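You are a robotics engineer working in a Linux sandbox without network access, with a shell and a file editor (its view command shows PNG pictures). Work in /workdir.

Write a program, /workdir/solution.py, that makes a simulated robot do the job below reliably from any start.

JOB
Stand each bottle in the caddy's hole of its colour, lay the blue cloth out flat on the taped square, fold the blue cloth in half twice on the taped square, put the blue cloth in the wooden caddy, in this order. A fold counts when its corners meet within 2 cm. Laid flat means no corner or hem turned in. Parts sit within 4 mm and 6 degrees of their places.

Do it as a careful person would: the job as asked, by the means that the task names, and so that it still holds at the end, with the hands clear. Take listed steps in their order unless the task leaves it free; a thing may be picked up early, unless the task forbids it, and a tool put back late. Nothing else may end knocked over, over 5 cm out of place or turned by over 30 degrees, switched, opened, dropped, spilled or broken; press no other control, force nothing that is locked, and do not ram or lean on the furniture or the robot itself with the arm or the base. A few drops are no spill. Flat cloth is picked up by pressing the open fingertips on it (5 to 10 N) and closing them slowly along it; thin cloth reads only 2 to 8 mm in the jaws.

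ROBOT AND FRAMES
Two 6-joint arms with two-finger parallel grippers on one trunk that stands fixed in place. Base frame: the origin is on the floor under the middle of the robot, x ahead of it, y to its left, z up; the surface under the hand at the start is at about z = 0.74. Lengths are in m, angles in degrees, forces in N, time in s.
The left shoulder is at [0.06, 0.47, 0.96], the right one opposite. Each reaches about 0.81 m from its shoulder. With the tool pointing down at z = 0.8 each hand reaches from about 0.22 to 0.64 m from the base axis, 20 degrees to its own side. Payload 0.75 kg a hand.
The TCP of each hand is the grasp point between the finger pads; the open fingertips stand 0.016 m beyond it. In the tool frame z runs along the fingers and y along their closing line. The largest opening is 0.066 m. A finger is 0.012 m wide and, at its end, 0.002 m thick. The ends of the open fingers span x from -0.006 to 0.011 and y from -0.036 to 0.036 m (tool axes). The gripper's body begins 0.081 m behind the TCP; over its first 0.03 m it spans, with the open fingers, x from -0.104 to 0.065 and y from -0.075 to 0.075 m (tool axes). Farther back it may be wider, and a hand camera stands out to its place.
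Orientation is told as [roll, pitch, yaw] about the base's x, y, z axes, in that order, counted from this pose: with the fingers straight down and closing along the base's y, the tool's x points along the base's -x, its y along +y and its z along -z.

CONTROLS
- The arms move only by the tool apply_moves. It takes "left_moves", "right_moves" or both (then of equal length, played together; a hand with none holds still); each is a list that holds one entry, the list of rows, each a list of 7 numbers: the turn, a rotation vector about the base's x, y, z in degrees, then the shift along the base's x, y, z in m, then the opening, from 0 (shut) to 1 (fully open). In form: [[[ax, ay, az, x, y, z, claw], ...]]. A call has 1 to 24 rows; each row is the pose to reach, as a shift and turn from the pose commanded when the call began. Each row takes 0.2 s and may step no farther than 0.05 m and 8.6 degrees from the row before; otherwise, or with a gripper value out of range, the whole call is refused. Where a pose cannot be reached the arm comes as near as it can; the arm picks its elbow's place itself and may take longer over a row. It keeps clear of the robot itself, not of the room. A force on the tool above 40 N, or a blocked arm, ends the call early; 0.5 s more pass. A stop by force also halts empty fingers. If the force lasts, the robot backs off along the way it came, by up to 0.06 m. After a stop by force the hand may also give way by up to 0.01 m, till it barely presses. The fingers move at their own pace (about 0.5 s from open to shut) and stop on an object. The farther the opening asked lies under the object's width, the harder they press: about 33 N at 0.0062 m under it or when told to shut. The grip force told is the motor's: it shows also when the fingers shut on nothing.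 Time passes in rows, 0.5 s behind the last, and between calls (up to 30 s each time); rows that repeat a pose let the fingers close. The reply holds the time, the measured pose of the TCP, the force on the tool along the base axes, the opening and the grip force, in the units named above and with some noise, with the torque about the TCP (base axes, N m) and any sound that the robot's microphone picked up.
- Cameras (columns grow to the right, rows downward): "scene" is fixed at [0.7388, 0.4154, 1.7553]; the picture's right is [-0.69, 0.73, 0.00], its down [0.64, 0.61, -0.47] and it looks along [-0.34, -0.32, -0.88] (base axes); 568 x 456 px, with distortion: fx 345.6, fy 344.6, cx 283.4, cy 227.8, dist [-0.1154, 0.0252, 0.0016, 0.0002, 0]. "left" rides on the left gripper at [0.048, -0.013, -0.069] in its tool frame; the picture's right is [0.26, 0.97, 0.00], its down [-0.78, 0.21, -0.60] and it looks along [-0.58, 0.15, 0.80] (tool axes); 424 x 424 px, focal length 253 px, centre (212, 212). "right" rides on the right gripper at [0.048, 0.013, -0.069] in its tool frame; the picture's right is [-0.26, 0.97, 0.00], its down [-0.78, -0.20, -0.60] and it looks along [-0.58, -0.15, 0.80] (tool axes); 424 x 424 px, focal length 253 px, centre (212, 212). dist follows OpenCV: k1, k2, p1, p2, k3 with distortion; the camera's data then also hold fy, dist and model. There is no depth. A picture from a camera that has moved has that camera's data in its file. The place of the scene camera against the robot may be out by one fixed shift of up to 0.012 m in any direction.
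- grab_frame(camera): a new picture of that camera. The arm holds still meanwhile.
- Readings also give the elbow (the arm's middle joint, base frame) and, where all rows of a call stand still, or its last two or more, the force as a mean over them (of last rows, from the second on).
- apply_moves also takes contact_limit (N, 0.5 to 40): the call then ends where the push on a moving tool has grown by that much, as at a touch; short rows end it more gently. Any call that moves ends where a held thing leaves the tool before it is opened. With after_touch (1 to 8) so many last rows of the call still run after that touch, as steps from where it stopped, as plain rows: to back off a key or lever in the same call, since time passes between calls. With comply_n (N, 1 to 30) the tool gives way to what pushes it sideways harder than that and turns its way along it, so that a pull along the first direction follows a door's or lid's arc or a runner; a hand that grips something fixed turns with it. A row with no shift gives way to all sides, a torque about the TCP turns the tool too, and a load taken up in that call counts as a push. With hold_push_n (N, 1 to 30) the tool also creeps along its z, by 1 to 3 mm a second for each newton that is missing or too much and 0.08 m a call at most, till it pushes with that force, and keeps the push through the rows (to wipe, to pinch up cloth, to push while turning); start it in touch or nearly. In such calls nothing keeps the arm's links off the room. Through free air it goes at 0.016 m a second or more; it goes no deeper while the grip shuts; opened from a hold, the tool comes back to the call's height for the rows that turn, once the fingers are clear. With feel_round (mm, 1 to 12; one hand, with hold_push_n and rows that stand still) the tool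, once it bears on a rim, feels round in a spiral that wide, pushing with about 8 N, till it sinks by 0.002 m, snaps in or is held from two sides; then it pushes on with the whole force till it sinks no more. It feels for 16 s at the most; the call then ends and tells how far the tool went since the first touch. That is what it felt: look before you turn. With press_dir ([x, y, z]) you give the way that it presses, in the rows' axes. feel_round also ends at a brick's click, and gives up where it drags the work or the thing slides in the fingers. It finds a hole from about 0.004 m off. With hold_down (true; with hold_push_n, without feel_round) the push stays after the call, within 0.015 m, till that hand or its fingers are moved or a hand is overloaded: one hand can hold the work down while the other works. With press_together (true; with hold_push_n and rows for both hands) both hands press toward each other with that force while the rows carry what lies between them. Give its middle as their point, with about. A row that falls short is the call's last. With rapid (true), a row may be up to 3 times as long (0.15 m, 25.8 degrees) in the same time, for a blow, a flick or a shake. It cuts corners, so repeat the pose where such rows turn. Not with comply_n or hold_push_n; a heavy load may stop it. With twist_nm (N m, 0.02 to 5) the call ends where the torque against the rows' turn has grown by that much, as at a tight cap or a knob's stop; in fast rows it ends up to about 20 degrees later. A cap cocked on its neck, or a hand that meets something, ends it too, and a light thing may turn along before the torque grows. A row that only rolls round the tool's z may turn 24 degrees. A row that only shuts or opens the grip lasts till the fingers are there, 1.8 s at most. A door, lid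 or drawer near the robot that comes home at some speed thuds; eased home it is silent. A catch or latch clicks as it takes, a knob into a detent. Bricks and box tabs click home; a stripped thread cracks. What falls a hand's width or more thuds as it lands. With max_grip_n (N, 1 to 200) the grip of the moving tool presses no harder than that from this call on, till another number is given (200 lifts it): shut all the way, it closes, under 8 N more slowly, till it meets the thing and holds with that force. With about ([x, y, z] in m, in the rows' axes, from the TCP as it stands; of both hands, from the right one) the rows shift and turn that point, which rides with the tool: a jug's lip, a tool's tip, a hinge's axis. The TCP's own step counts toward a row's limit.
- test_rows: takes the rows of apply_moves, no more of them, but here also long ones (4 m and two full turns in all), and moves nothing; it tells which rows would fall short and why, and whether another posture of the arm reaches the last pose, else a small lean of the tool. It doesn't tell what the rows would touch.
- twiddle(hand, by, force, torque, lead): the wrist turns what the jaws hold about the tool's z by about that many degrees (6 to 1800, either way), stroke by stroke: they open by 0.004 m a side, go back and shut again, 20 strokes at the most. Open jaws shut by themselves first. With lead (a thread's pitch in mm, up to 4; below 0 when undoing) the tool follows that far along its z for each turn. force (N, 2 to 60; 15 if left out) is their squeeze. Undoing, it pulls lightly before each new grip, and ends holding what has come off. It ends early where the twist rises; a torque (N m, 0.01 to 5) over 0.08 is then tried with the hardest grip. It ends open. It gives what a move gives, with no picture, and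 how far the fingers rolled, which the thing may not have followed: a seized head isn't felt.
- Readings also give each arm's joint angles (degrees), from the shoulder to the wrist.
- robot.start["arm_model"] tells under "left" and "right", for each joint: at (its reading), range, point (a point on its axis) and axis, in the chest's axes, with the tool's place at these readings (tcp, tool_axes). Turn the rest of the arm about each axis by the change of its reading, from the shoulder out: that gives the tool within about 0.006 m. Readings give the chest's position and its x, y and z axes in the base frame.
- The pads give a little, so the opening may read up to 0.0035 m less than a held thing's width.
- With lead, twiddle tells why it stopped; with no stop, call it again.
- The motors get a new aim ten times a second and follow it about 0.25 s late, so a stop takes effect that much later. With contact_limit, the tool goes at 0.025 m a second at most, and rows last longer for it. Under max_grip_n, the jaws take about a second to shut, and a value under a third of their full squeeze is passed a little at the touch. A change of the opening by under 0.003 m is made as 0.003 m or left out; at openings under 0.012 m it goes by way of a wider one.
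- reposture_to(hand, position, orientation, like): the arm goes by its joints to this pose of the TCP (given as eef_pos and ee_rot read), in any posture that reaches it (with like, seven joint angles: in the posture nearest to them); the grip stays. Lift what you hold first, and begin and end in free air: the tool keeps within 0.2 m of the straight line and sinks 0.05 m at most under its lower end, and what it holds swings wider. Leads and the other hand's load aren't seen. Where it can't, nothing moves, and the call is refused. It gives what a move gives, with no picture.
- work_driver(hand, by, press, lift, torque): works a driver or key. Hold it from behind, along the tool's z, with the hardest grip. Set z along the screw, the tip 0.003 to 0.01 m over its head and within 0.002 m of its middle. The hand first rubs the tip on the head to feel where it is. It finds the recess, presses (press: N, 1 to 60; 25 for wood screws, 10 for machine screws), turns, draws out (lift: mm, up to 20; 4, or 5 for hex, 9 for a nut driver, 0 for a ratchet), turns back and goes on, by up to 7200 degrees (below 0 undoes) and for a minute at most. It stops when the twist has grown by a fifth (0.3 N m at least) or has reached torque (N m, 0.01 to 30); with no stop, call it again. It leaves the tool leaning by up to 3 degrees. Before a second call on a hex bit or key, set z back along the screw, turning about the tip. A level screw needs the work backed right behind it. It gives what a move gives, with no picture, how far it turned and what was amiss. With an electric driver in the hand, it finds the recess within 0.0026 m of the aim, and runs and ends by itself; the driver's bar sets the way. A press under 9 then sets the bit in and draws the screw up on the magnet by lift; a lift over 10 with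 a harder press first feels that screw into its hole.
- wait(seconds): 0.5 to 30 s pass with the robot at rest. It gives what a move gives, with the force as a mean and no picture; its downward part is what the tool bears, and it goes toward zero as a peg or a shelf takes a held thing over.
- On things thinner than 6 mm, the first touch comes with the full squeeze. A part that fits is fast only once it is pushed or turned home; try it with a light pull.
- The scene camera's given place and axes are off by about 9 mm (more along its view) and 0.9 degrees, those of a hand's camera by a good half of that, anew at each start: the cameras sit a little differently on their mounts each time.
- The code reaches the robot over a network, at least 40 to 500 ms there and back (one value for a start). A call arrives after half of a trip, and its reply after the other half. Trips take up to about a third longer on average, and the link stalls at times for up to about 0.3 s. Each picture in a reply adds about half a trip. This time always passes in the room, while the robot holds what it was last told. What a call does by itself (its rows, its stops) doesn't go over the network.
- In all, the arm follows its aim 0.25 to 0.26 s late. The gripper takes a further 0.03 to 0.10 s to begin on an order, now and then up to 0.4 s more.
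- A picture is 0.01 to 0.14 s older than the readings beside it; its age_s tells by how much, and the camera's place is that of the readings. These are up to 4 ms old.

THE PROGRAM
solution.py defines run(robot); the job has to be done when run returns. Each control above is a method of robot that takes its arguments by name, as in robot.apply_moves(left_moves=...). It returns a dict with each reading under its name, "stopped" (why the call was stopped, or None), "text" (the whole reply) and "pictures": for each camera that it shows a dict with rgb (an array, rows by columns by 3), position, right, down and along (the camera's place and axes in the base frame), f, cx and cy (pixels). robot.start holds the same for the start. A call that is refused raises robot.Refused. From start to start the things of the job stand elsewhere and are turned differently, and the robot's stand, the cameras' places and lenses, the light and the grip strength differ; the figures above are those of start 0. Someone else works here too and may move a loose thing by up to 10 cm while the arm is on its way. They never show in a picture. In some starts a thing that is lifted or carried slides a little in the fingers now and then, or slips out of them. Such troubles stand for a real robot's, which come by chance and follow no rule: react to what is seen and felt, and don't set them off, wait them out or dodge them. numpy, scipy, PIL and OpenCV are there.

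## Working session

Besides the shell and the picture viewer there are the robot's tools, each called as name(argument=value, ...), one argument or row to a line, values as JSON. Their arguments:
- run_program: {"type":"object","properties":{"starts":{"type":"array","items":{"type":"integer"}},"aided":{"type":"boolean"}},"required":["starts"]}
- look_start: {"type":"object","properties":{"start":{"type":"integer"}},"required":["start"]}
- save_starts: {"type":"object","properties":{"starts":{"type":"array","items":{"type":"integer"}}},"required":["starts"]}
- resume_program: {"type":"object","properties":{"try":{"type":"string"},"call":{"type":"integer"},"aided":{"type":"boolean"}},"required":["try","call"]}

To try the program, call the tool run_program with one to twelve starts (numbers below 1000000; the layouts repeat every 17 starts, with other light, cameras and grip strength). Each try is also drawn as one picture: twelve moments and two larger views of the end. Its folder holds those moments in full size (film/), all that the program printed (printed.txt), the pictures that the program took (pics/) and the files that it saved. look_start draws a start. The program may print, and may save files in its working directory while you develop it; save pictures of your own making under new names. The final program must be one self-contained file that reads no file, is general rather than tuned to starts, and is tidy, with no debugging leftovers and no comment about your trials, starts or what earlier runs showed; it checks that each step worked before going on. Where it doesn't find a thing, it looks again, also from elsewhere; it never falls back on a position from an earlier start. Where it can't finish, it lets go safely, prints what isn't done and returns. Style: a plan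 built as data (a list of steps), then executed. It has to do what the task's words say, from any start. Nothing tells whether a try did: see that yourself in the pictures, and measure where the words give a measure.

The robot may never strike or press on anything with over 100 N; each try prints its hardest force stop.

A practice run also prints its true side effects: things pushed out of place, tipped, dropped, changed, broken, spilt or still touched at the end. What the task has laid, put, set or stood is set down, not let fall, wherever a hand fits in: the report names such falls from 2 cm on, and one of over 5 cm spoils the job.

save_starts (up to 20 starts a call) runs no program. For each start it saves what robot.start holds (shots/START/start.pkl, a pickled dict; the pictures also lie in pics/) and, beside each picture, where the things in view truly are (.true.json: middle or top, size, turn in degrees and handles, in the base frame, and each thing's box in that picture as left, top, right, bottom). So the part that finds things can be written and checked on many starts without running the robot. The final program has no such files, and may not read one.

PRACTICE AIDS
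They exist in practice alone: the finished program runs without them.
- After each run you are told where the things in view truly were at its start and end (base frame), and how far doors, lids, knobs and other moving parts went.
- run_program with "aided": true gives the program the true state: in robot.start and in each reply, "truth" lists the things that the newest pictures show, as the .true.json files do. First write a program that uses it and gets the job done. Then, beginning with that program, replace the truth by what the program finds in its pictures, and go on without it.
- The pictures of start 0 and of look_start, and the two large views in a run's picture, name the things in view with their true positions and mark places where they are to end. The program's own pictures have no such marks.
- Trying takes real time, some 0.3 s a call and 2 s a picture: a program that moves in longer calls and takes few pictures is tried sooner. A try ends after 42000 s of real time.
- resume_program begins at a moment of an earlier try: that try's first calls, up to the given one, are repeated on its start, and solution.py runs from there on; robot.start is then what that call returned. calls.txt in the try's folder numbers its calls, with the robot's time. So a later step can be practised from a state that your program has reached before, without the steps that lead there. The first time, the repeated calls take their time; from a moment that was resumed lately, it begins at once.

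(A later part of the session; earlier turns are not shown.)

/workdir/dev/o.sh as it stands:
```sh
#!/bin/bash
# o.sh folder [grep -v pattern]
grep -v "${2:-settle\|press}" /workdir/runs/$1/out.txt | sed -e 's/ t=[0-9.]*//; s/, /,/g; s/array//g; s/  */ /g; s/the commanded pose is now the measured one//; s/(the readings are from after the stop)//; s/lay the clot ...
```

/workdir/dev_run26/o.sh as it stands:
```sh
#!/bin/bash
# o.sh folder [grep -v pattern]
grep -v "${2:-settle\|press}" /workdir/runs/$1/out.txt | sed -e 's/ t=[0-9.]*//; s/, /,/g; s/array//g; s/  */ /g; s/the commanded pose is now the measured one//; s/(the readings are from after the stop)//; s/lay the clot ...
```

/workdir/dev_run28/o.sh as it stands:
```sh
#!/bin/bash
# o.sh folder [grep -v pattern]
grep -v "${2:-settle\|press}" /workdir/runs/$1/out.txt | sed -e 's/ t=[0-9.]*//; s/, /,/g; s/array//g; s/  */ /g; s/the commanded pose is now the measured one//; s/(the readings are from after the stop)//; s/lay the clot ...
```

run_program(
  starts=[0,1,2,3,4,5,6,7,8,9,10,11],
  aided=true,
)

```text
start 0: the program ran to its end; ended at 297 s after 172 calls; force stops 0; side effects: none; picture: runs/032_start0/film.png
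truly, at the start (base frame, m): white squeeze bottle middle [0.373, -0.534, 0.794], turned 179.0 degrees; violet squeeze bottle middle [0.285, -0.23, 0.794], turned 158.0 degrees; teal squeeze bottle middle [0.278, -0.46, 0.794], turned 123.0 degrees; black squeeze bottle middle [0.276, -0.34, 0.794], turned 120.0 degrees; blue cloth middle [0.598, 0.306, 0.754], its own corners [[0.627, 0.316, 0.741], [0.674, 0.26, 0.743], [0.549, 0.376, 0.774], [0.543, 0.421, 0.741]], 31% lying open; taped square top [0.432, 0.0, 0.74], turned -90.0 degrees; wooden caddy top [0.475, -0.35, 0.745], turned -90.0 degrees; yellow t-shirt middle [0.367, 0.338, 0.762], its own corners (two of the hem, then the upper outer ends) [[0.344, 0.389, 0.743], [0.373, 0.334, 0.742], [0.305, 0.306, 0.741], [0.482, 0.382, 0.741]], the middle of its top edge [0.402, 0.293, 0.742], 22% lying open; wooden caddy middle [0.447, -0.35, 0.756], turned -90.0 degrees
truly, at the end (base frame, m): white squeeze bottle middle [0.366, -0.267, 0.799], turned -96.0 degrees; violet squeeze bottle middle [0.365, -0.323, 0.799], turned 157.0 degrees; teal squeeze bottle middle [0.365, -0.379, 0.799], turned 167.0 degrees; black squeeze bottle middle [0.366, -0.435, 0.799], turned 135.0 degrees; blue cloth middle [0.598, 0.306, 0.754], its own corners [[0.627, 0.316, 0.741], [0.674, 0.26, 0.743], [0.549, 0.376, 0.774], [0.543, 0.421, 0.741]], 31% lying open; taped square top [0.432, 0.0, 0.74], turned -90.0 degrees; wooden caddy top [0.475, -0.35, 0.745], turned -90.0 degrees; canvas post middle [0.342, 0.506, 0.766], turned 180.0 degrees; yellow t-shirt middle [0.367, 0.338, 0.762], its own corners (two of the hem, then the upper outer ends) [[0.344, 0.389, 0.743], [0.373, 0.334, 0.742], [0.305, 0.306, 0.741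], [0.482, 0.382, 0.741]], the middle of its top edge [0.402, 0.293, 0.742], 22% lying open; canvas post middle [0.392, 0.506, 0.766], turned 180.0 degrees; steel ball middle [0.342, 0.554, 0.76], turned 180.0 degrees; wooden caddy middle [0.447, -0.35, 0.756], turned -90.0 degrees; canvas post middle [0.442, 0.506, 0.766], turned 180.0 degrees; steel ball middle [0.392, 0.554, 0.76], turned 180.0 degrees; steel ball middle [0.442, 0.554, 0.76], turned 180.0 degrees; canvas post middle [0.492, 0.506, 0.766], turned 180.0 degrees

start 1: the program ran to its end; ended at 374 s after 207 calls; force stops 0; side effects: none; picture: runs/032_start1/film.png
truly, at the start (base frame, m): white squeeze bottle middle [0.284, -0.398, 0.794], turned 175.0 degrees; violet squeeze bottle middle [0.278, -0.226, 0.794], turned -119.0 degrees; teal squeeze bottle middle [0.374, -0.544, 0.794], turned -143.0 degrees; black squeeze bottle middle [0.291, -0.319, 0.794], turned 98.0 degrees; blue cloth middle [0.594, 0.363, 0.754], its own corners [[0.625, 0.37, 0.741], [0.676, 0.319, 0.746], [0.557, 0.425, 0.743], [0.476, 0.422, 0.747]], 30% lying open; taped square top [0.432, 0.0, 0.74], turned -90.0 degrees; wooden caddy top [0.475, -0.35, 0.745], turned -90.0 degrees; wooden caddy middle [0.447, -0.35, 0.756], turned -90.0 degrees; yellow t-shirt middle [0.367, 0.338, 0.762], its own corners (two of the hem, then the upper outer ends) [[0.344, 0.389, 0.743], [0.373, 0.334, 0.742], [0.305, 0.306, 0.741], [0.482, 0.382, 0.741]], the middle of its top edge [0.402, 0.293, 0.742], 22% lying open
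truly, at the end (base frame, m): white squeeze bottle middle [0.366, -0.266, 0.799], turned -148.0 degrees; violet squeeze bottle middle [0.366, -0.321, 0.799], turned -134.0 degrees; teal squeeze bottle middle [0.365, -0.377, 0.799], turned -84.0 degrees; black squeeze bottle middle [0.366, -0.433, 0.799], turned 132.0 degrees; blue cloth middle [0.594, 0.363, 0.754], its own corners [[0.625, 0.37, 0.741], [0.676, 0.319, 0.746], [0.557, 0.425, 0.743], [0.476, 0.422, 0.747]], 30% lying open; taped square top [0.432, 0.0, 0.74], turned -90.0 degrees; wooden caddy top [0.475, -0.35, 0.745], turned -90.0 degrees; canvas post middle [0.342, 0.506, 0.766], turned 180.0 degrees; yellow t-shirt middle [0.367, 0.338, 0.762], its own corners (two of the hem, then the upper outer ends) [[0.344, 0.389, 0.743], [0.373, 0.334, 0.742], [0.305, 0.306, 0.741], [0.482, 0.382, 0.741]], the middle of its top edge [0.402, 0.293, 0.742], 22% lying open; canvas post middle [0.392, 0.506, 0.766], turned 180.0 degrees; steel ball middle [0.342, 0.554, 0.76], turned 180.0 degrees; wooden caddy middle [0.447, -0.35, 0.756], turned -90.0 degrees; canvas post middle [0.442, 0.506, 0.766], turned 180.0 degrees; steel ball middle [0.392, 0.554, 0.76], turned 180.0 degrees; steel ball middle [0.442, 0.554, 0.76], turned 180.0 degrees; canvas post middle [0.492, 0.506, 0.766], turned 180.0 degrees
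stand each bottle in its hole: the white bottle may have been moved

start 2: the program ran to its end; ended at 620 s after 189 calls; force stops 8, the hardest at 42 N; side effects: none; picture: runs/032_start2/film.png
truly, at the start (base frame, m): white squeeze bottle middle [0.273, -0.344, 0.794], turned -15.0 degrees; violet squeeze bottle middle [0.272, -0.252, 0.794], turned -152.0 degrees; teal squeeze bottle middle [0.26, -0.41, 0.794], turned 95.0 degrees; black squeeze bottle middle [0.329, -0.507, 0.794], turned 132.0 degrees; blue cloth middle [0.6, 0.335, 0.754], its own corners [[0.644, 0.372, 0.741], [0.694, 0.321, 0.748], [0.484, 0.256, 0.741], [0.487, 0.41, 0.743]], 42% lying open; taped square top [0.432, 0.0, 0.74], turned -90.0 degrees; wooden caddy top [0.475, -0.35, 0.745], turned -90.0 degrees; wooden caddy middle [0.447, -0.35, 0.756], turned -90.0 degrees; yellow t-shirt middle [0.367, 0.338, 0.762], its own corners (two of the hem, then the upper outer ends) [[0.344, 0.389, 0.743], [0.373, 0.334, 0.742], [0.305, 0.306, 0.741], [0.482, 0.382, 0.741]], the middle of its top edge [0.402, 0.293, 0.742], 22% lying open
truly, at the end (base frame, m): white squeeze bottle middle [0.273, -0.344, 0.794], turned -15.0 degrees; violet squeeze bottle middle [0.272, -0.252, 0.794], turned -152.0 degrees; teal squeeze bottle middle [0.4, -0.107, 0.794], turned 143.0 degrees; black squeeze bottle middle [0.47, -0.661, 0.757], turned 113.0 degrees; blue cloth middle [0.6, 0.335, 0.754], its own corners [[0.644, 0.372, 0.741], [0.694, 0.321, 0.748], [0.484, 0.256, 0.741], [0.487, 0.41, 0.743]], 42% lying open; taped square top [0.432, 0.0, 0.74], turned -90.0 degrees; wooden caddy top [0.475, -0.35, 0.745], turned -90.0 degrees; canvas post middle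 [0.342, 0.506, 0.766], turned 180.0 degrees; yellow t-shirt middle [0.367, 0.338, 0.762], its own corners (two of the hem, then the upper outer ends) [[0.344, 0.389, 0.743], [0.373, 0.334, 0.742], [0.305, 0.306, 0.741], [0.482, 0.382, 0.741]], the middle of its top edge [0.402, 0.293, 0.742], 22% lying open; canvas post middle [0.392, 0.506, 0.766], turned 180.0 degrees; steel ball middle [0.342, 0.554, 0.76], turned 180.0 degrees; canvas post middle [0.442, 0.506, 0.766], turned 180.0 degrees; steel ball middle [0.392, 0.554, 0.76], turned 180.0 degrees; wooden caddy middle [0.447, -0.35, 0.756], turned -90.0 degrees; steel ball middle [0.442, 0.554, 0.76], turned 180.0 degrees; canvas post middle [0.492, 0.506, 0.766], turned 180.0 degrees
stand each bottle in its hole: stopped in row 8 (right hand): the arm was blocked (hand on something outside); the commanded pose is now the measured one
stand each bottle in its hole: stopped in row 19 (right hand): the force on the tool passed its limit at 41 N (the readings are from after the stop); the commanded pose is now the measured one
stand each bottle in its hole: stopped in row 19 (right hand): the force on the tool passed its limit at 40 N (the readings are from after the stop); the commanded pose is now the measured one
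stand each bottle in its hole: stopped in row 19 (right hand): the force on the tool passed its limit at 40 N (the readings are from after the stop); the commanded pose is now the measured one
stand each bottle in its hole: stopped in row 19 (right hand): the force on the tool passed its limit at 40 N (the readings are from after the stop); the commanded pose is now the measured one
stand each bottle in its hole: stopped in row 19 (right hand): the force on the tool passed its limit at 40 N (the readings are from after the stop); the commanded pose is now the measured one
stand each bottle in its hole: stopped in row 19 (right hand): the force on the tool passed its limit at 40 N (the readings are from after the stop); the commanded pose is now the measured one
stand each bottle in its hole: stopped in row 19 (right hand): the force on the tool passed its limit at 42 N (the readings are from after the stop); the commanded pose is now the measured one
stand each bottle in its hole: stopped in row 19 (right hand): the force on the tool passed its limit at 40 N (the readings are from after the stop); the commanded pose is now the measured one

start 3: the program ran to its end; ended at 729 s after 243 calls; force stops 0; side effects: none; picture: runs/032_start3/film.png
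truly, at the start (base frame, m): white squeeze bottle middle [0.279, -0.382, 0.794], turned -180.0 degrees; violet squeeze bottle middle [0.289, -0.243, 0.794], turned 179.0 degrees; teal squeeze bottle middle [0.269, -0.492, 0.794], turned 163.0 degrees; black squeeze bottle middle [0.28, -0.326, 0.794], turned 83.0 degrees; blue cloth middle [0.623, 0.334, 0.756], its own corners [[0.648, 0.353, 0.741], [0.702, 0.3, 0.742], [0.635, 0.268, 0.743], [0.522, 0.42, 0.741]], 35% lying open; taped square top [0.432, 0.0, 0.74], turned -90.0 degrees; wooden caddy top [0.475, -0.35, 0.745], turned -90.0 degrees; wooden caddy middle [0.447, -0.35, 0.756], turned -90.0 degrees; yellow t-shirt middle [0.367, 0.338, 0.762], its own corners (two of the hem, then the upper outer ends) [[0.344, 0.389, 0.743], [0.373, 0.334, 0.742], [0.305, 0.306, 0.741], [0.482, 0.382, 0.741]], the middle of its top edge [0.402, 0.293, 0.742], 22% lying open; folded yellow t-shirt middle [0.755, -0.113, 0.771], turned -89.0 degrees; folded yellow t-shirt middle [0.753, -0.11, 0.75], turned -91.0 degrees
truly, at the end (base frame, m): white squeeze bottle middle [0.366, -0.267, 0.799], turned -138.0 degrees; violet squeeze bottle middle [0.366, -0.323, 0.799], turned -173.0 degrees; teal squeeze bottle middle [0.366, -0.378, 0.799], turned -144.0 degrees; black squeeze bottle middle [0.331, -0.096, 0.757], turned 144.0 degrees; blue cloth middle [0.623, 0.334, 0.756], its own corners [[0.648, 0.353, 0.741], [0.702, 0.3, 0.742], [0.635, 0.268, 0.743], [0.522, 0.42, 0.741]], 35% lying open; taped square top [0.432, 0.0, 0.74], turned -90.0 degrees; wooden caddy top [0.476, -0.35, 0.745], turned -90.0 degrees; canvas post middle [0.342, 0.506, 0.766], turned 180.0 degrees; yellow t-shirt middle [0.367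, 0.338, 0.762], its own corners (two of the hem, then the upper outer ends) [[0.344, 0.389, 0.743], [0.373, 0.334, 0.742], [0.305, 0.306, 0.741], [0.482, 0.382, 0.741]], the middle of its top edge [0.402, 0.293, 0.742], 22% lying open; canvas post middle [0.392, 0.506, 0.766], turned 180.0 degrees; steel ball middle [0.342, 0.554, 0.76], turned 180.0 degrees; canvas post middle [0.442, 0.506, 0.766], turned 180.0 degrees; steel ball middle [0.392, 0.554, 0.76], turned -180.0 degrees; wooden caddy middle [0.447, -0.35, 0.756], turned -90.0 degrees; steel ball middle [0.442, 0.554, 0.76], turned -180.0 degrees; canvas post middle [0.492, 0.506, 0.766], turned 180.0 degrees
stand each bottle in its hole: the caddy or a bottle is not to be seen
stand each bottle in its hole: the caddy or a bottle is not to be seen
stand each bottle in its hole: the caddy or a bottle is not to be seen
stand each bottle in its hole: the caddy or a bottle is not to be seen
stand each bottle in its hole: the caddy or a bottle is not to be seen
stand each bottle in its hole: the caddy or a bottle is not to be seen
stand each bottle in its hole: the caddy or a bottle is not to be seen

start 4: the program ran to its end; ended at 669 s after 250 calls; force stops 0; side effects: none; picture: runs/032_start4/film.png
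truly, at the start (base frame, m): white squeeze bottle middle [0.262, -0.423, 0.794], turned -178.0 degrees; violet squeeze bottle middle [0.267, -0.244, 0.794], turned -176.0 degrees; teal squeeze bottle middle [0.321, -0.581, 0.794], turned -15.0 degrees; black squeeze bottle middle [0.277, -0.345, 0.794], turned -172.0 degrees; blue cloth middle [0.567, 0.361, 0.757], its own corners [[0.593, 0.371, 0.741], [0.634, 0.263, 0.763], [0.587, 0.404, 0.767], [0.513, 0.47, 0.742]], 31% lying open; taped square top [0.432, 0.0, 0.74], turned -90.0 degrees; wooden caddy top [0.475, -0.35, 0.745], turned -90.0 degrees; wooden caddy middle [0.447, -0.35, 0.756], turned -90.0 degrees; yellow t-shirt middle [0.367, 0.338, 0.762], its own corners (two of the hem, then the upper outer ends) [[0.344, 0.389, 0.743], [0.373, 0.334, 0.742], [0.305, 0.306, 0.741], [0.482, 0.382, 0.741]], the middle of its top edge [0.402, 0.293, 0.742], 22% lying open
truly, at the end (base frame, m): white squeeze bottle middle [0.342, 0.13, 0.757], turned 92.0 degrees; violet squeeze bottle middle [0.365, -0.322, 0.799], turned -166.0 degrees; teal squeeze bottle middle [0.365, -0.379, 0.799], turned 54.0 degrees; black squeeze bottle middle [0.366, -0.433, 0.799], turned -155.0 degrees; blue cloth middle [0.567, 0.361, 0.757], its own corners [[0.593, 0.371, 0.741], [0.634, 0.263, 0.763], [0.587, 0.404, 0.767], [0.513, 0.47, 0.742]], 31% lying open; taped square top [0.432, 0.0, 0.74], turned -90.0 degrees; wooden caddy top [0.475, -0.35, 0.745], turned -90.0 degrees; canvas post middle [0.342, 0.506, 0.766], turned 180.0 degrees; yellow t-shirt middle [0.367, 0.338, 0.762], its own corners (two of the hem, then the upper outer ends) [[0.344, 0.389, 0.743], [0.373, 0.334, 0.742], [0.305, 0.306, 0.741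], [0.482, 0.382, 0.741]], the middle of its top edge [0.402, 0.293, 0.742], 22% lying open; canvas post middle [0.392, 0.506, 0.766], turned 180.0 degrees; steel ball middle [0.342, 0.554, 0.76], turned 180.0 degrees; canvas post middle [0.442, 0.506, 0.766], turned 180.0 degrees; steel ball middle [0.392, 0.554, 0.76], turned 180.0 degrees; wooden caddy middle [0.447, -0.35, 0.756], turned -90.0 degrees; steel ball middle [0.442, 0.554, 0.76], turned 180.0 degrees; canvas post middle [0.492, 0.506, 0.766], turned 180.0 degrees
stand each bottle in its hole: the caddy or a bottle is not to be seen
stand each bottle in its hole: the caddy or a bottle is not to be seen
stand each bottle in its hole: the caddy or a bottle is not to be seen
stand each bottle in its hole: the caddy or a bottle is not to be seen
stand each bottle in its hole: the caddy or a bottle is not to be seen
stand each bottle in its hole: the caddy or a bottle is not to be seen
stand each bottle in its hole: the caddy or a bottle is not to be seen

start 5: the program ran to its end; ended at 362 s after 185 calls; force stops 0; side effects: none; picture: runs/032_start5/film.png
truly, at the start (base frame, m): white squeeze bottle middle [0.276, -0.516, 0.794], turned -152.0 degrees; violet squeeze bottle middle [0.338, -0.51, 0.794], turned -76.0 degrees; teal squeeze bottle middle [0.28, -0.378, 0.794], turned -115.0 degrees; black squeeze bottle middle [0.271, -0.316, 0.794], turned 177.0 degrees; blue cloth middle [0.596, 0.331, 0.756], its own corners [[0.639, 0.333, 0.741], [0.644, 0.198, 0.741], [0.507, 0.393, 0.776], [0.528, 0.427, 0.741]], 39% lying open; taped square top [0.432, 0.0, 0.74], turned -90.0 degrees; wooden caddy top [0.475, -0.35, 0.745], turned -90.0 degrees; wooden caddy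 middle [0.447, -0.35, 0.756], turned -90.0 degrees; yellow t-shirt middle [0.367, 0.338, 0.762], its own corners (two of the hem, then the upper outer ends) [[0.344, 0.389, 0.743], [0.373, 0.334, 0.742], [0.305, 0.306, 0.741], [0.482, 0.382, 0.741]], the middle of its top edge [0.402, 0.293, 0.742], 22% lying open
truly, at the end (base frame, m): white squeeze bottle middle [0.364, -0.267, 0.799], turned -92.0 degrees; violet squeeze bottle middle [0.364, -0.322, 0.799], turned -38.0 degrees; teal squeeze bottle middle [0.365, -0.377, 0.799], turned -91.0 degrees; black squeeze bottle middle [0.363, -0.433, 0.799], turned -173.0 degrees; blue cloth middle [0.596, 0.331, 0.756], its own corners [[0.639, 0.333, 0.741], [0.644, 0.198, 0.741], [0.507, 0.393, 0.776], [0.528, 0.427, 0.741]], 39% lying open; taped square top [0.432, 0.0, 0.74], turned -90.0 degrees; wooden caddy top [0.475, -0.35, 0.745], turned -90.0 degrees; canvas post middle [0.342, 0.506, 0.766], turned 180.0 degrees; yellow t-shirt middle [0.367, 0.338, 0.762], its own corners (two of the hem, then the upper outer ends) [[0.344, 0.389, 0.743], [0.373, 0.334, 0.742], [0.305, 0.306, 0.741], [0.482, 0.382, 0.741]], the middle of its top edge [0.402, 0.293, 0.742], 22% lying open; canvas post middle [0.392, 0.506, 0.766], turned 180.0 degrees; steel ball middle [0.342, 0.554, 0.76], turned 180.0 degrees; canvas post middle [0.442, 0.506, 0.766], turned 180.0 degrees; wooden caddy middle [0.447, -0.35, 0.756], turned -90.0 degrees; steel ball middle [0.392, 0.554, 0.76], turned 180.0 degrees; steel ball middle [0.442, 0.554, 0.76], turned 180.0 degrees; canvas post middle [0.492, 0.506, 0.766], turned 180.0 degrees

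start 6: the program ran to its end; ended at 692 s after 219 calls; force stops 9, the hardest at 64 N; side effects: none; picture: runs/032_start6/film.png
truly, at the start (base frame, m): white squeeze bottle middle [0.298, -0.535, 0.794], turned 150.0 degrees; violet squeeze bottle middle [0.272, -0.218, 0.794], turned -29.0 degrees; teal squeeze bottle middle [0.29, -0.399, 0.794], turned -151.0 degrees; black squeeze bottle middle [0.271, -0.299, 0.794], turned -49.0 degrees; blue cloth middle [0.616, 0.323, 0.758], its own corners [[0.647, 0.342, 0.741], [0.705, 0.318, 0.743], [0.512, 0.32, 0.764], [0.514, 0.376, 0.741]], 28% lying open; taped square top [0.432, 0.0, 0.74], turned -90.0 degrees; wooden caddy top [0.475, -0.35, 0.745], turned -90.0 degrees; wooden caddy middle [0.447, -0.35, 0.756], turned -90.0 degrees; yellow t-shirt middle [0.367, 0.338, 0.762], its own corners (two of the hem, then the upper outer ends) [[0.344, 0.389, 0.743], [0.373, 0.334, 0.742], [0.305, 0.306, 0.741], [0.482, 0.382, 0.741]], the middle of its top edge [0.402, 0.293, 0.742], 22% lying open; folded yellow t-shirt middle [0.755, -0.113, 0.771], turned -89.0 degrees; folded yellow t-shirt middle [0.753, -0.11, 0.75], turned -91.0 degrees
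truly, at the end (base frame, m): white squeeze bottle middle [0.299, -0.539, 0.794], turned 149.0 degrees; violet squeeze bottle middle [0.272, -0.218, 0.794], turned -29.0 degrees; teal squeeze bottle middle [0.305, -0.435, 0.757], turned -168.0 degrees; black squeeze bottle middle [0.271, -0.299, 0.794], turned -49.0 degrees; blue cloth middle [0.616, 0.323, 0.758], its own corners [[0.647, 0.342, 0.741], [0.705, 0.318, 0.743], [0.512, 0.32, 0.764], [0.514, 0.376, 0.741]], 28% lying open; taped square top [0.432, 0.0, 0.74], turned -90.0 degrees; wooden caddy top [0.476, -0.35, 0.745], turned -90.0 degrees; canvas post middle [0.342, 0.506, 0.766], turned 180.0 degrees; yellow t-shirt middle [0.367, 0.338, 0.762], its own corners (two of the hem, then the upper outer ends) [[0.344, 0.389, 0.743], [0.373, 0.334, 0.742], [0.305, 0.306, 0.741], [0.482, 0.382, 0.741]], the middle of its top edge [0.402, 0.293, 0.742], 22% lying open; canvas post middle [0.392, 0.506, 0.766], turned 180.0 degrees; steel ball middle [0.342, 0.554, 0.76], turned 180.0 degrees; canvas post middle [0.442, 0.506, 0.766], turned 180.0 degrees; steel ball middle [0.392, 0.554, 0.76], turned 180.0 degrees; wooden caddy middle [0.448, -0.35, 0.756], turned -90.0 degrees; steel ball middle [0.442, 0.554, 0.76], turned 180.0 degrees; canvas post middle [0.492, 0.506, 0.766], turned 180.0 degrees
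stand each bottle in its hole: stopped in row 1 (right hand): the force on the tool passed its limit at 52 N (the readings are from after the stop); the commanded pose is now the measured one
stand each bottle in its hole: stopped in row 1 (right hand): the force on the tool passed its limit at 43 N (the readings are from after the stop); the commanded pose is now the measured one
stand each bottle in its hole: stopped in row 1 (right hand): the force on the tool passed its limit at 49 N (the readings are from after the stop); the commanded pose is now the measured one
stand each bottle in its hole: stopped in row 1 (right hand): the force on the tool passed its limit at 58 N (the readings are from after the stop); the commanded pose is now the measured one
stand each bottle in its hole: stopped in row 1 (right hand): the force on the tool passed its limit at 48 N (the readings are from after the stop); the commanded pose is now the measured one
stand each bottle in its hole: stopped in row 1 (right hand): the force on the tool passed its limit at 49 N (the readings are from after the stop); the commanded pose is now the measured one
stand each bottle in its hole: stopped in row 1 (right hand): the force on the tool passed its limit at 60 N (the readings are from after the stop); the commanded pose is now the measured one
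stand each bottle in its hole: stopped in row 1 (right hand): the force on the tool passed its limit at 64 N (the readings are from after the stop); the commanded pose is now the measured one
stand each bottle in its hole: stopped in row 1 (right hand): the force on the tool passed its limit at 40 N (the readings are from after the stop); the commanded pose is now the measured one

start 7: the program ran to its end; ended at 418 s after 221 calls; force stops 0; side effects: none; picture: runs/032_start7/film.png
truly, at the start (base frame, m): white squeeze bottle middle [0.281, -0.391, 0.794], turned -109.0 degrees; violet squeeze bottle middle [0.271, -0.213, 0.794], turned -37.0 degrees; teal squeeze bottle middle [0.373, -0.566, 0.794], turned 80.0 degrees; black squeeze bottle middle [0.283, -0.311, 0.794], turned 166.0 degrees; blue cloth middle [0.624, 0.342, 0.758], its own corners [[0.656, 0.337, 0.741], [0.698, 0.29, 0.743], [0.625, 0.294, 0.758], [0.539, 0.437, 0.741]], 28% lying open; taped square top [0.432, 0.0, 0.74], turned -90.0 degrees; wooden caddy top [0.475, -0.35, 0.745], turned -90.0 degrees; wooden caddy middle [0.447, -0.35, 0.756], turned -90.0 degrees; yellow t-shirt middle [0.367, 0.338, 0.762], its own corners (two of the hem, then the upper outer ends) [[0.344, 0.389, 0.743], [0.373, 0.334, 0.742], [0.305, 0.306, 0.741], [0.482, 0.382, 0.741]], the middle of its top edge [0.402, 0.293, 0.742], 22% lying open
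truly, at the end (base frame, m): white squeeze bottle middle [0.364, -0.265, 0.799], turned -75.0 degrees; violet squeeze bottle middle [0.365, -0.321, 0.799], turned -43.0 degrees; teal squeeze bottle middle [0.365, -0.377, 0.799], turned 145.0 degrees; black squeeze bottle middle [0.364, -0.433, 0.799], turned 158.0 degrees; blue cloth middle [0.624, 0.342, 0.758], its own corners [[0.656, 0.337, 0.741], [0.698, 0.29, 0.743], [0.625, 0.294, 0.758], [0.539, 0.437, 0.741]], 28% lying open; taped square top [0.432, 0.0, 0.74], turned -90.0 degrees; wooden caddy top [0.475, -0.35, 0.745], turned -90.0 degrees; canvas post middle [0.342, 0.506, 0.766], turned 180.0 degrees; yellow t-shirt middle [0.367, 0.338, 0.762], its own corners (two of the hem, then the upper outer ends) [[0.344, 0.389, 0.743], [0.373, 0.334, 0.742], [0.305, 0.306, 0.741], [0.482, 0.382, 0.741]], the middle of its top edge [0.402, 0.293, 0.742], 22% lying open; canvas post middle [0.392, 0.506, 0.766], turned 180.0 degrees; steel ball middle [0.342, 0.554, 0.76], turned 180.0 degrees; canvas post middle [0.442, 0.506, 0.766], turned 180.0 degrees; wooden caddy middle [0.447, -0.35, 0.756], turned -90.0 degrees; steel ball middle [0.392, 0.554, 0.76], turned 180.0 degrees; steel ball middle [0.442, 0.554, 0.76], turned 180.0 degrees; canvas post middle [0.492, 0.506, 0.766], turned 180.0 degrees
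stand each bottle in its hole: stopped in row 6 (right hand): the held thing left the tool; the commanded pose is now the measured one
stand each bottle in its hole: the white bottle may have been moved
stand each bottle in its hole: stopped in row 7 (right hand): the held thing left the tool; the commanded pose is now the measured one

start 8: the program ran to its end; ended at 703 s after 240 calls; force stops 0; side effects: none; picture: runs/032_start8/film.png
truly, at the start (base frame, m): white squeeze bottle middle [0.284, -0.285, 0.794], turned -177.0 degrees; violet squeeze bottle middle [0.286, -0.227, 0.794], turned -152.0 degrees; teal squeeze bottle middle [0.267, -0.426, 0.794], turned 76.0 degrees; black squeeze bottle middle [0.28, -0.522, 0.794], turned -153.0 degrees; blue cloth middle [0.599, 0.345, 0.753], its own corners [[0.631, 0.347, 0.741], [0.679, 0.306, 0.741], [0.56, 0.266, 0.741], [0.505, 0.451, 0.741]], 37% lying open; taped square top [0.432, 0.0, 0.74], turned -90.0 degrees; wooden caddy top [0.475, -0.35, 0.745], turned -90.0 degrees; wooden caddy middle [0.447, -0.35, 0.756], turned -90.0 degrees; yellow t-shirt middle [0.367, 0.338, 0.762], its own corners (two of the hem, then the upper outer ends) [[0.344, 0.389, 0.743], [0.373, 0.334, 0.742], [0.305, 0.306, 0.741], [0.482, 0.382, 0.741]], the middle of its top edge [0.402, 0.293, 0.742], 22% lying open
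truly, at the end (base frame, m): white squeeze bottle middle [0.402, -0.119, 0.794], turned -175.0 degrees; violet squeeze bottle middle [0.364, -0.323, 0.799], turned -153.0 degrees; teal squeeze bottle middle [0.366, -0.378, 0.799], turned 111.0 degrees; black squeeze bottle middle [0.364, -0.434, 0.799], turned -92.0 degrees; blue cloth middle [0.599, 0.345, 0.753], its own corners [[0.631, 0.347, 0.741], [0.679, 0.306, 0.741], [0.56, 0.266, 0.741], [0.505, 0.451, 0.741]], 37% lying open; taped square top [0.432, 0.0, 0.74], turned -90.0 degrees; wooden caddy top [0.475, -0.35, 0.745], turned -90.0 degrees; canvas post middle [0.342, 0.506, 0.766], turned 180.0 degrees; yellow t-shirt middle [0.367, 0.338, 0.762], its own corners (two of the hem, then the upper outer ends) [[0.344, 0.389, 0.743], [0.373, 0.334, 0.742], [0.305, 0.306, 0.741], [0.482, 0.382, 0.741]], the middle of its top edge [0.402, 0.293, 0.742], 22% lying open; canvas post middle [0.392, 0.506, 0.766], turned 180.0 degrees; steel ball middle [0.342, 0.554, 0.76], turned 180.0 degrees; canvas post middle [0.442, 0.506, 0.766], turned 180.0 degrees; steel ball middle [0.392, 0.554, 0.76], turned -180.0 degrees; wooden caddy middle [0.447, -0.35, 0.756], turned -90.0 degrees; steel ball middle [0.442, 0.554, 0.76], turned -180.0 degrees; canvas post middle [0.492, 0.506, 0.766], turned 180.0 degrees
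stand each bottle in its hole: the caddy or a bottle is not to be seen
stand each bottle in its hole: the caddy or a bottle is not to be seen
stand each bottle in its hole: the caddy or a bottle is not to be seen
stand each bottle in its hole: the white bottle may have been moved
stand each bottle in its hole: the caddy or a bottle is not to be seen
stand each bottle in its hole: the caddy or a bottle is not to be seen

start 9: the program ran to its end; ended at 279 s after 151 calls; force stops 0; side effects: none; picture: runs/032_start9/film.png
truly, at the start (base frame, m): white squeeze bottle middle [0.273, -0.414, 0.794], turned 14.0 degrees; violet squeeze bottle middle [0.273, -0.294, 0.794], turned -92.0 degrees; teal squeeze bottle middle [0.306, -0.534, 0.794], turned 5.0 degrees; black squeeze bottle middle [0.29, -0.352, 0.794], turned -5.0 degrees; blue cloth middle [0.567, 0.361, 0.757], its own corners [[0.593, 0.371, 0.741], [0.634, 0.263, 0.763], [0.587, 0.404, 0.767], [0.513, 0.47, 0.742]], 31% lying open; taped square top [0.432, 0.0, 0.74], turned -90.0 degrees; wooden caddy top [0.475, -0.35, 0.745], turned -90.0 degrees; wooden caddy middle [0.447, -0.35, 0.756], turned -90.0 degrees; yellow t-shirt middle [0.367, 0.338, 0.762], its own corners (two of the hem, then the upper outer ends) [[0.344, 0.389, 0.743], [0.373, 0.334, 0.742], [0.305, 0.306, 0.741], [0.482, 0.382, 0.741]], the middle of its top edge [0.402, 0.293, 0.742], 22% lying open
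truly, at the end (base frame, m): white squeeze bottle middle [0.366, -0.265, 0.799], turned 50.0 degrees; violet squeeze bottle middle [0.365, -0.321, 0.799], turned 120.0 degrees; teal squeeze bottle middle [0.364, -0.377, 0.799], turned 73.0 degrees; black squeeze bottle middle [0.364, -0.433, 0.799], turned 15.0 degrees; blue cloth middle [0.567, 0.361, 0.757], its own corners [[0.593, 0.371, 0.741], [0.634, 0.263, 0.763], [0.587, 0.404, 0.767], [0.513, 0.47, 0.742]], 31% lying open; taped square top [0.432, 0.0, 0.74], turned -90.0 degrees; wooden caddy top [0.475, -0.35, 0.745], turned -90.0 degrees; canvas post middle [0.342, 0.506, 0.766], turned 180.0 degrees; yellow t-shirt middle [0.367, 0.338, 0.762], its own corners (two of the hem, then the upper outer ends) [[0.344, 0.389, 0.743], [0.373, 0.334, 0.742], [0.305, 0.306, 0.741], [0.482, 0.382, 0.741]], the middle of its top edge [0.402, 0.293, 0.742], 22% lying open; canvas post middle [0.392, 0.506, 0.766], turned 180.0 degrees; steel ball middle [0.342, 0.554, 0.76], turned 180.0 degrees; canvas post middle [0.442, 0.506, 0.766], turned 180.0 degrees; wooden caddy middle [0.447, -0.35, 0.756], turned -90.0 degrees; steel ball middle [0.392, 0.554, 0.76], turned 180.0 degrees; steel ball middle [0.442, 0.554, 0.76], turned 180.0 degrees; canvas post middle [0.492, 0.506, 0.766], turned 180.0 degrees
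stand each bottle in its hole: the white bottle may have been moved

start 10: the program ran to its end; ended at 250 s after 158 calls; force stops 0; side effects: none; picture: runs/032_start10/film.png
truly, at the start (base frame, m): white squeeze bottle middle [0.264, -0.428, 0.794], turned 82.0 degrees; violet squeeze bottle middle [0.285, -0.254, 0.794], turned 159.0 degrees; teal squeeze bottle middle [0.34, -0.55, 0.794], turned 38.0 degrees; black squeeze bottle middle [0.295, -0.314, 0.794], turned 176.0 degrees; blue cloth middle [0.613, 0.335, 0.762], its own corners [[0.635, 0.346, 0.741], [0.66, 0.231, 0.741], [0.653, 0.345, 0.798], [0.528, 0.386, 0.741]], 30% lying open; taped square top [0.432, 0.0, 0.74], turned -90.0 degrees; wooden caddy top [0.475, -0.35, 0.745], turned -90.0 degrees; wooden caddy middle [0.447, -0.35, 0.756], turned -90.0 degrees; yellow t-shirt middle [0.367, 0.338, 0.762], its own corners (two of the hem, then the upper outer ends) [[0.344, 0.389, 0.743], [0.373, 0.334, 0.742], [0.305, 0.306, 0.741], [0.482, 0.382, 0.741]], the middle of its top edge [0.402, 0.293, 0.742], 22% lying open; folded yellow t-shirt middle [0.755, -0.113, 0.771], turned -89.0 degrees
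truly, at the end (base frame, m): white squeeze bottle middle [0.363, -0.267, 0.799], turned 115.0 degrees; violet squeeze bottle middle [0.364, -0.321, 0.799], turned -108.0 degrees; teal squeeze bottle middle [0.365, -0.378, 0.799], turned 46.0 degrees; black squeeze bottle middle [0.363, -0.434, 0.799], turned -97.0 degrees; blue cloth middle [0.613, 0.335, 0.762], its own corners [[0.635, 0.346, 0.741], [0.66, 0.231, 0.741], [0.653, 0.345, 0.798], [0.528, 0.386, 0.741]], 30% lying open; taped square top [0.432, 0.0, 0.74], turned -90.0 degrees; wooden caddy top [0.475, -0.35, 0.745], turned -90.0 degrees; canvas post middle [0.342, 0.506, 0.766], turned 180.0 degrees; yellow t-shirt middle [0.367, 0.338, 0.762], its own corners (two of the hem, then the upper outer ends) [[0.344, 0.389, 0.743], [0.373, 0.334, 0.742], [0.305, 0.306, 0.741], [0.482, 0.382, 0.741]], the middle of its top edge [0.402, 0.293, 0.742], 22% lying open; canvas post middle [0.392, 0.506, 0.766], turned 180.0 degrees; wooden caddy middle [0.446, -0.35, 0.756], turned -90.0 degrees; steel ball middle [0.342, 0.554, 0.76], turned 180.0 degrees; canvas post middle [0.442, 0.506, 0.766], turned 180.0 degrees; steel ball middle [0.392, 0.554, 0.76], turned 180.0 degrees; steel ball middle [0.442, 0.554, 0.76], turned 180.0 degrees; canvas post middle [0.492, 0.506, 0.766], turned 180.0 degrees
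stand each bottle in its hole: the bottle has slid down in the fingers

start 11: the program ran to its end; ended at 763 s after 340 calls; force stops 0; side effects: none; picture: runs/032_start11/film.png
truly, at the start (base frame, m): white squeeze bottle middle [0.369, -0.534, 0.794], turned -125.0 degrees; violet squeeze bottle middle [0.317, -0.239, 0.794], turned 8.0 degrees; teal squeeze bottle middle [0.319, -0.426, 0.794], turned -178.0 degrees; black squeeze bottle middle [0.318, -0.329, 0.794], turned -60.0 degrees; blue cloth middle [0.66, 0.342, 0.756], its own corners [[0.687, 0.364, 0.741], [0.733, 0.297, 0.755], [0.724, 0.338, 0.794], [0.547, 0.42, 0.741]], 32% lying open; taped square top [0.482, 0.0, 0.74], turned -90.0 degrees; wooden caddy top [0.525, -0.35, 0.745], turned -90.0 degrees; wooden caddy middle [0.497, -0.35, 0.756], turned -90.0 degrees; yellow t-shirt middle [0.417, 0.338, 0.762], its own corners (two of the hem, then the upper outer ends) [[0.394, 0.389, 0.743], [0.423, 0.334, 0.742], [0.355, 0.305, 0.741], [0.532, 0.382, 0.741]], the middle of its top edge [0.452, 0.293, 0.742], 22% lying open
truly, at the end (base frame, m): white squeeze bottle middle [0.416, -0.268, 0.799], turned 119.0 degrees; violet squeeze bottle middle [0.416, -0.324, 0.799], turned 18.0 degrees; teal squeeze bottle middle [0.416, -0.379, 0.799], turned -134.0 degrees; black squeeze bottle middle [0.449, -0.116, 0.794], turned -126.0 degrees; blue cloth middle [0.66, 0.342, 0.756], its own corners [[0.687, 0.364, 0.741], [0.733, 0.297, 0.755], [0.724, 0.338, 0.794], [0.547, 0.42, 0.741]], 32% lying open; taped square top [0.482, 0.0, 0.74], turned -90.0 degrees; wooden caddy top [0.525, -0.351, 0.745], turned -90.0 degrees; canvas post middle [0.392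, 0.506, 0.766], turned 180.0 degrees; yellow t-shirt middle [0.417, 0.338, 0.762], its own corners (two of the hem, then the upper outer ends) [[0.394, 0.389, 0.743], [0.423, 0.334, 0.742], [0.355, 0.305, 0.741], [0.532, 0.382, 0.741]], the middle of its top edge [0.452, 0.293, 0.742], 22% lying open; canvas post middle [0.442, 0.506, 0.766], turned 180.0 degrees; wooden caddy middle [0.497, -0.351, 0.756], turned -90.0 degrees; steel ball middle [0.392, 0.554, 0.76], turned 180.0 degrees; canvas post middle [0.492, 0.506, 0.766], turned 180.0 degrees; steel ball middle [0.442, 0.554, 0.76], turned 180.0 degrees; steel ball middle [0.492, 0.554, 0.76], turned 180.0 degrees; canvas post middle [0.542, 0.506, 0.766], turned 180.0 degrees
stand each bottle in its hole: stopped in row 10 (right hand): the held thing left the tool; the commanded pose is now the measured one
stand each bottle in its hole: the white bottle does not go into its hole
stand each bottle in its hole: the white bottle does not go into its hole
stand each bottle in its hole: the white bottle does not go into its hole
stand each bottle in its hole: stopped in row 8 (right hand): the held thing left the tool; the commanded pose is now the measured one
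```

```bash
cd /workdir/dev; for s in 2 6; do echo "== $s"; ./o.sh 032_start$s | grep -v "rated\|in hole\| ring\|BOTTLES\|hold \[" | cut -c1-200 | sed -n 1,22p; done
```

```text
== 2
[13] DONE find the taped square
[19] close teal 57 [0.5 0.6] 0.63 true ([1.2,1.9],0.0,0)
[37] fallen teal [(np.float64(0.65),0.76,[-0.011,-0.583,0.015],[0.74,-0.67,0.06]),(np.float64(0.62),0.77,[-0.012,-0.582,0.016],[0.75,-0.67,0.03]),(np.float64(0.62),0.77,[-0.012,-0.582,0.016],[0.74,-0.
[41] FALLEN teal 0.76 [-0.051 -0.545 0.01 ] [ 0.75 -0.66 0.06] ([1.1,2.8],-0.037,90)
[41] righting 56 -0.001 -42.0
[47] STOPPED stopped in row 8 (right hand): the arm was blocked (hand on something outside); 
[47] MISHAP stand each bottle in its hole stopped in row 8 (right hand): the arm was blocked (hand on something outside); 
[68] fallen black [(np.float64(0.65),0.79,[0.037,-0.659,0.017],[0.9,0.42,0.05]),(np.float64(0.64),0.78,[0.037,-0.659,0.017],[0.9,0.42,0.05]),(np.float64(0.53),0.79,[0.037,-0.66,0.015],[0.92,0.38,-0.03
[69] STOPPED stopped in row 19 (right hand): the force on the tool passed its limit at 41 N ; 
[69] MISHAP stand each bottle in its hole stopped in row 19 (right hand): the force on the tool passed its limit at 41 N ; 
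[83] fallen black [(np.float64(0.66),0.8,[0.037,-0.659,0.017],[0.91,0.41,0.04]),(np.float64(0.66),0.8,[0.037,-0.659,0.017],[0.91,0.41,0.04]),(np.float64(0.66),0.8,[0.037,-0.659,0.017],[0.91,0.41,0.04]
[84] STOPPED stopped in row 19 (right hand): the force on the tool passed its limit at 40 N ; 
[84] MISHAP stand each bottle in its hole stopped in row 19 (right hand): the force on the tool passed its limit at 40 N ; 
[98] fallen black [(np.float64(0.54),0.78,[0.037,-0.66,0.016],[0.93,0.38,-0.05]),(np.float64(0.54),0.78,[0.037,-0.659,0.016],[0.93,0.38,-0.05]),(np.float64(0.54),0.79,[0.037,-0.66,0.016],[0.92,0.38,-0
[99] STOPPED stopped in row 19 (right hand): the force on the tool passed its limit at 40 N ; 
[99] MISHAP stand each bottle in its hole stopped in row 19 (right hand): the force on the tool passed its limit at 40 N ; 
[113] fallen black [(np.float64(0.65),0.79,[0.037,-0.659,0.017],[0.91,0.42,0.05]),(np.float64(0.65),0.79,[0.037,-0.659,0.017],[0.91,0.42,0.05]),(np.float64(0.65),0.79,[0.037,-0.659,0.017],[0.91,0.42,0
[114] STOPPED stopped in row 19 (right hand): the force on the tool passed its limit at 40 N ; 
[114] MISHAP stand each bottle in its hole stopped in row 19 (right hand): the force on the tool passed its limit at 40 N ; 
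[128] fallen black [(np.float64(0.65),0.79,[0.037,-0.659,0.016],[0.9,0.42,0.05]),(np.float64(0.65),0.79,[0.038,-0.659,0.016],[0.9,0.42,0.05]),(np.float64(0.6),0.78,[0.037,-0.659,0.017],[0.92,0.38,-0.0
[129] STOPPED stopped in row 19 (right hand): the force on the tool passed its limit at 40 N ; 
[129] MISHAP stand each bottle in its hole stopped in row 19 (right hand): the force on the tool passed its limit at 40 N ; 
== 6
[13] DONE find the taped square
[19] close teal 56 [2.5 0.5] 0.65 true ([3.5,2.4],0.0,0)
[38] fallen teal [(np.float64(0.74),0.79,[-0.126,-0.434,0.016],[0.19,-0.98,0.09]),(np.float64(0.74),0.78,[-0.126,-0.435,0.015],[0.2,-0.98,0.09]),(np.float64(0.74),0.78,[-0.126,-0.435,0.015],[0.2,-0.98
[42] FALLEN teal 0.72 [-0.137 -0.381 0.008] [ 0.19 -0.98 0.12] ([0.6,1.7],-0.037,90)
[42] righting 56 -0.0173 -68.0
[44] STOPPED stopped in row 1 (right hand): the force on the tool passed its limit at 52 N ; 
[44] MISHAP stand each bottle in its hole stopped in row 1 (right hand): the force on the tool passed its limit at 52 N ; 
[58] fallen teal [(np.float64(0.72),0.8,[-0.126,-0.435,0.015],[0.2,-0.98,0.07]),(np.float64(0.72),0.8,[-0.126,-0.435,0.015],[0.19,-0.98,0.07]),(np.float64(0.72),0.8,[-0.126,-0.435,0.015],[0.2,-0.98,0.
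[62] FALLEN teal 0.72 [-0.136 -0.38 0.008] [ 0.18 -0.98 0.12] ([1.1,2.0],-0.037,90)
[62] righting 56 -0.0167 -68.0
[64] STOPPED stopped in row 1 (right hand): the force on the tool passed its limit at 43 N ; 
[64] MISHAP stand each bottle in its hole stopped in row 1 (right hand): the force on the tool passed its limit at 43 N ; 
[78] fallen teal [(np.float64(0.74),0.79,[-0.126,-0.435,0.016],[0.19,-0.98,0.09]),(np.float64(0.74),0.79,[-0.126,-0.435,0.016],[0.18,-0.98,0.1]),(np.float64(0.74),0.79,[-0.126,-0.435,0.016],[0.19,-0.9
[82] FALLEN teal 0.72 [-0.136 -0.381 0.01 ] [ 0.18 -0.97 0.14] ([0.9,0.9],-0.037,90)
[82] righting 56 -0.0163 -68.0
[84] STOPPED stopped in row 1 (right hand): the force on the tool passed its limit at 49 N ; 
[84] MISHAP stand each bottle in its hole stopped in row 1 (right hand): the force on the tool passed its limit at 49 N ; 
[98] fallen teal [(np.float64(0.75),0.8,[-0.126,-0.435,0.015],[0.19,-0.98,0.06]),(np.float64(0.75),0.8,[-0.126,-0.435,0.015],[0.19,-0.98,0.07]),(np.float64(0.75),0.8,[-0.126,-0.434,0.015],[0.19,-0.98,
[102] FALLEN teal 0.72 [-0.136 -0.381 0.008] [ 0.19 -0.98 0.12] ([1.3,1.7],-0.037,90)
[102] righting 56 -0.017 -68.0
[104] STOPPED stopped in row 1 (right hand): the force on the tool passed its limit at 58 N ; 
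[104] MISHAP stand each bottle in its hole stopped in row 1 (right hand): the force on the tool passed its limit at 58 N ; 
```

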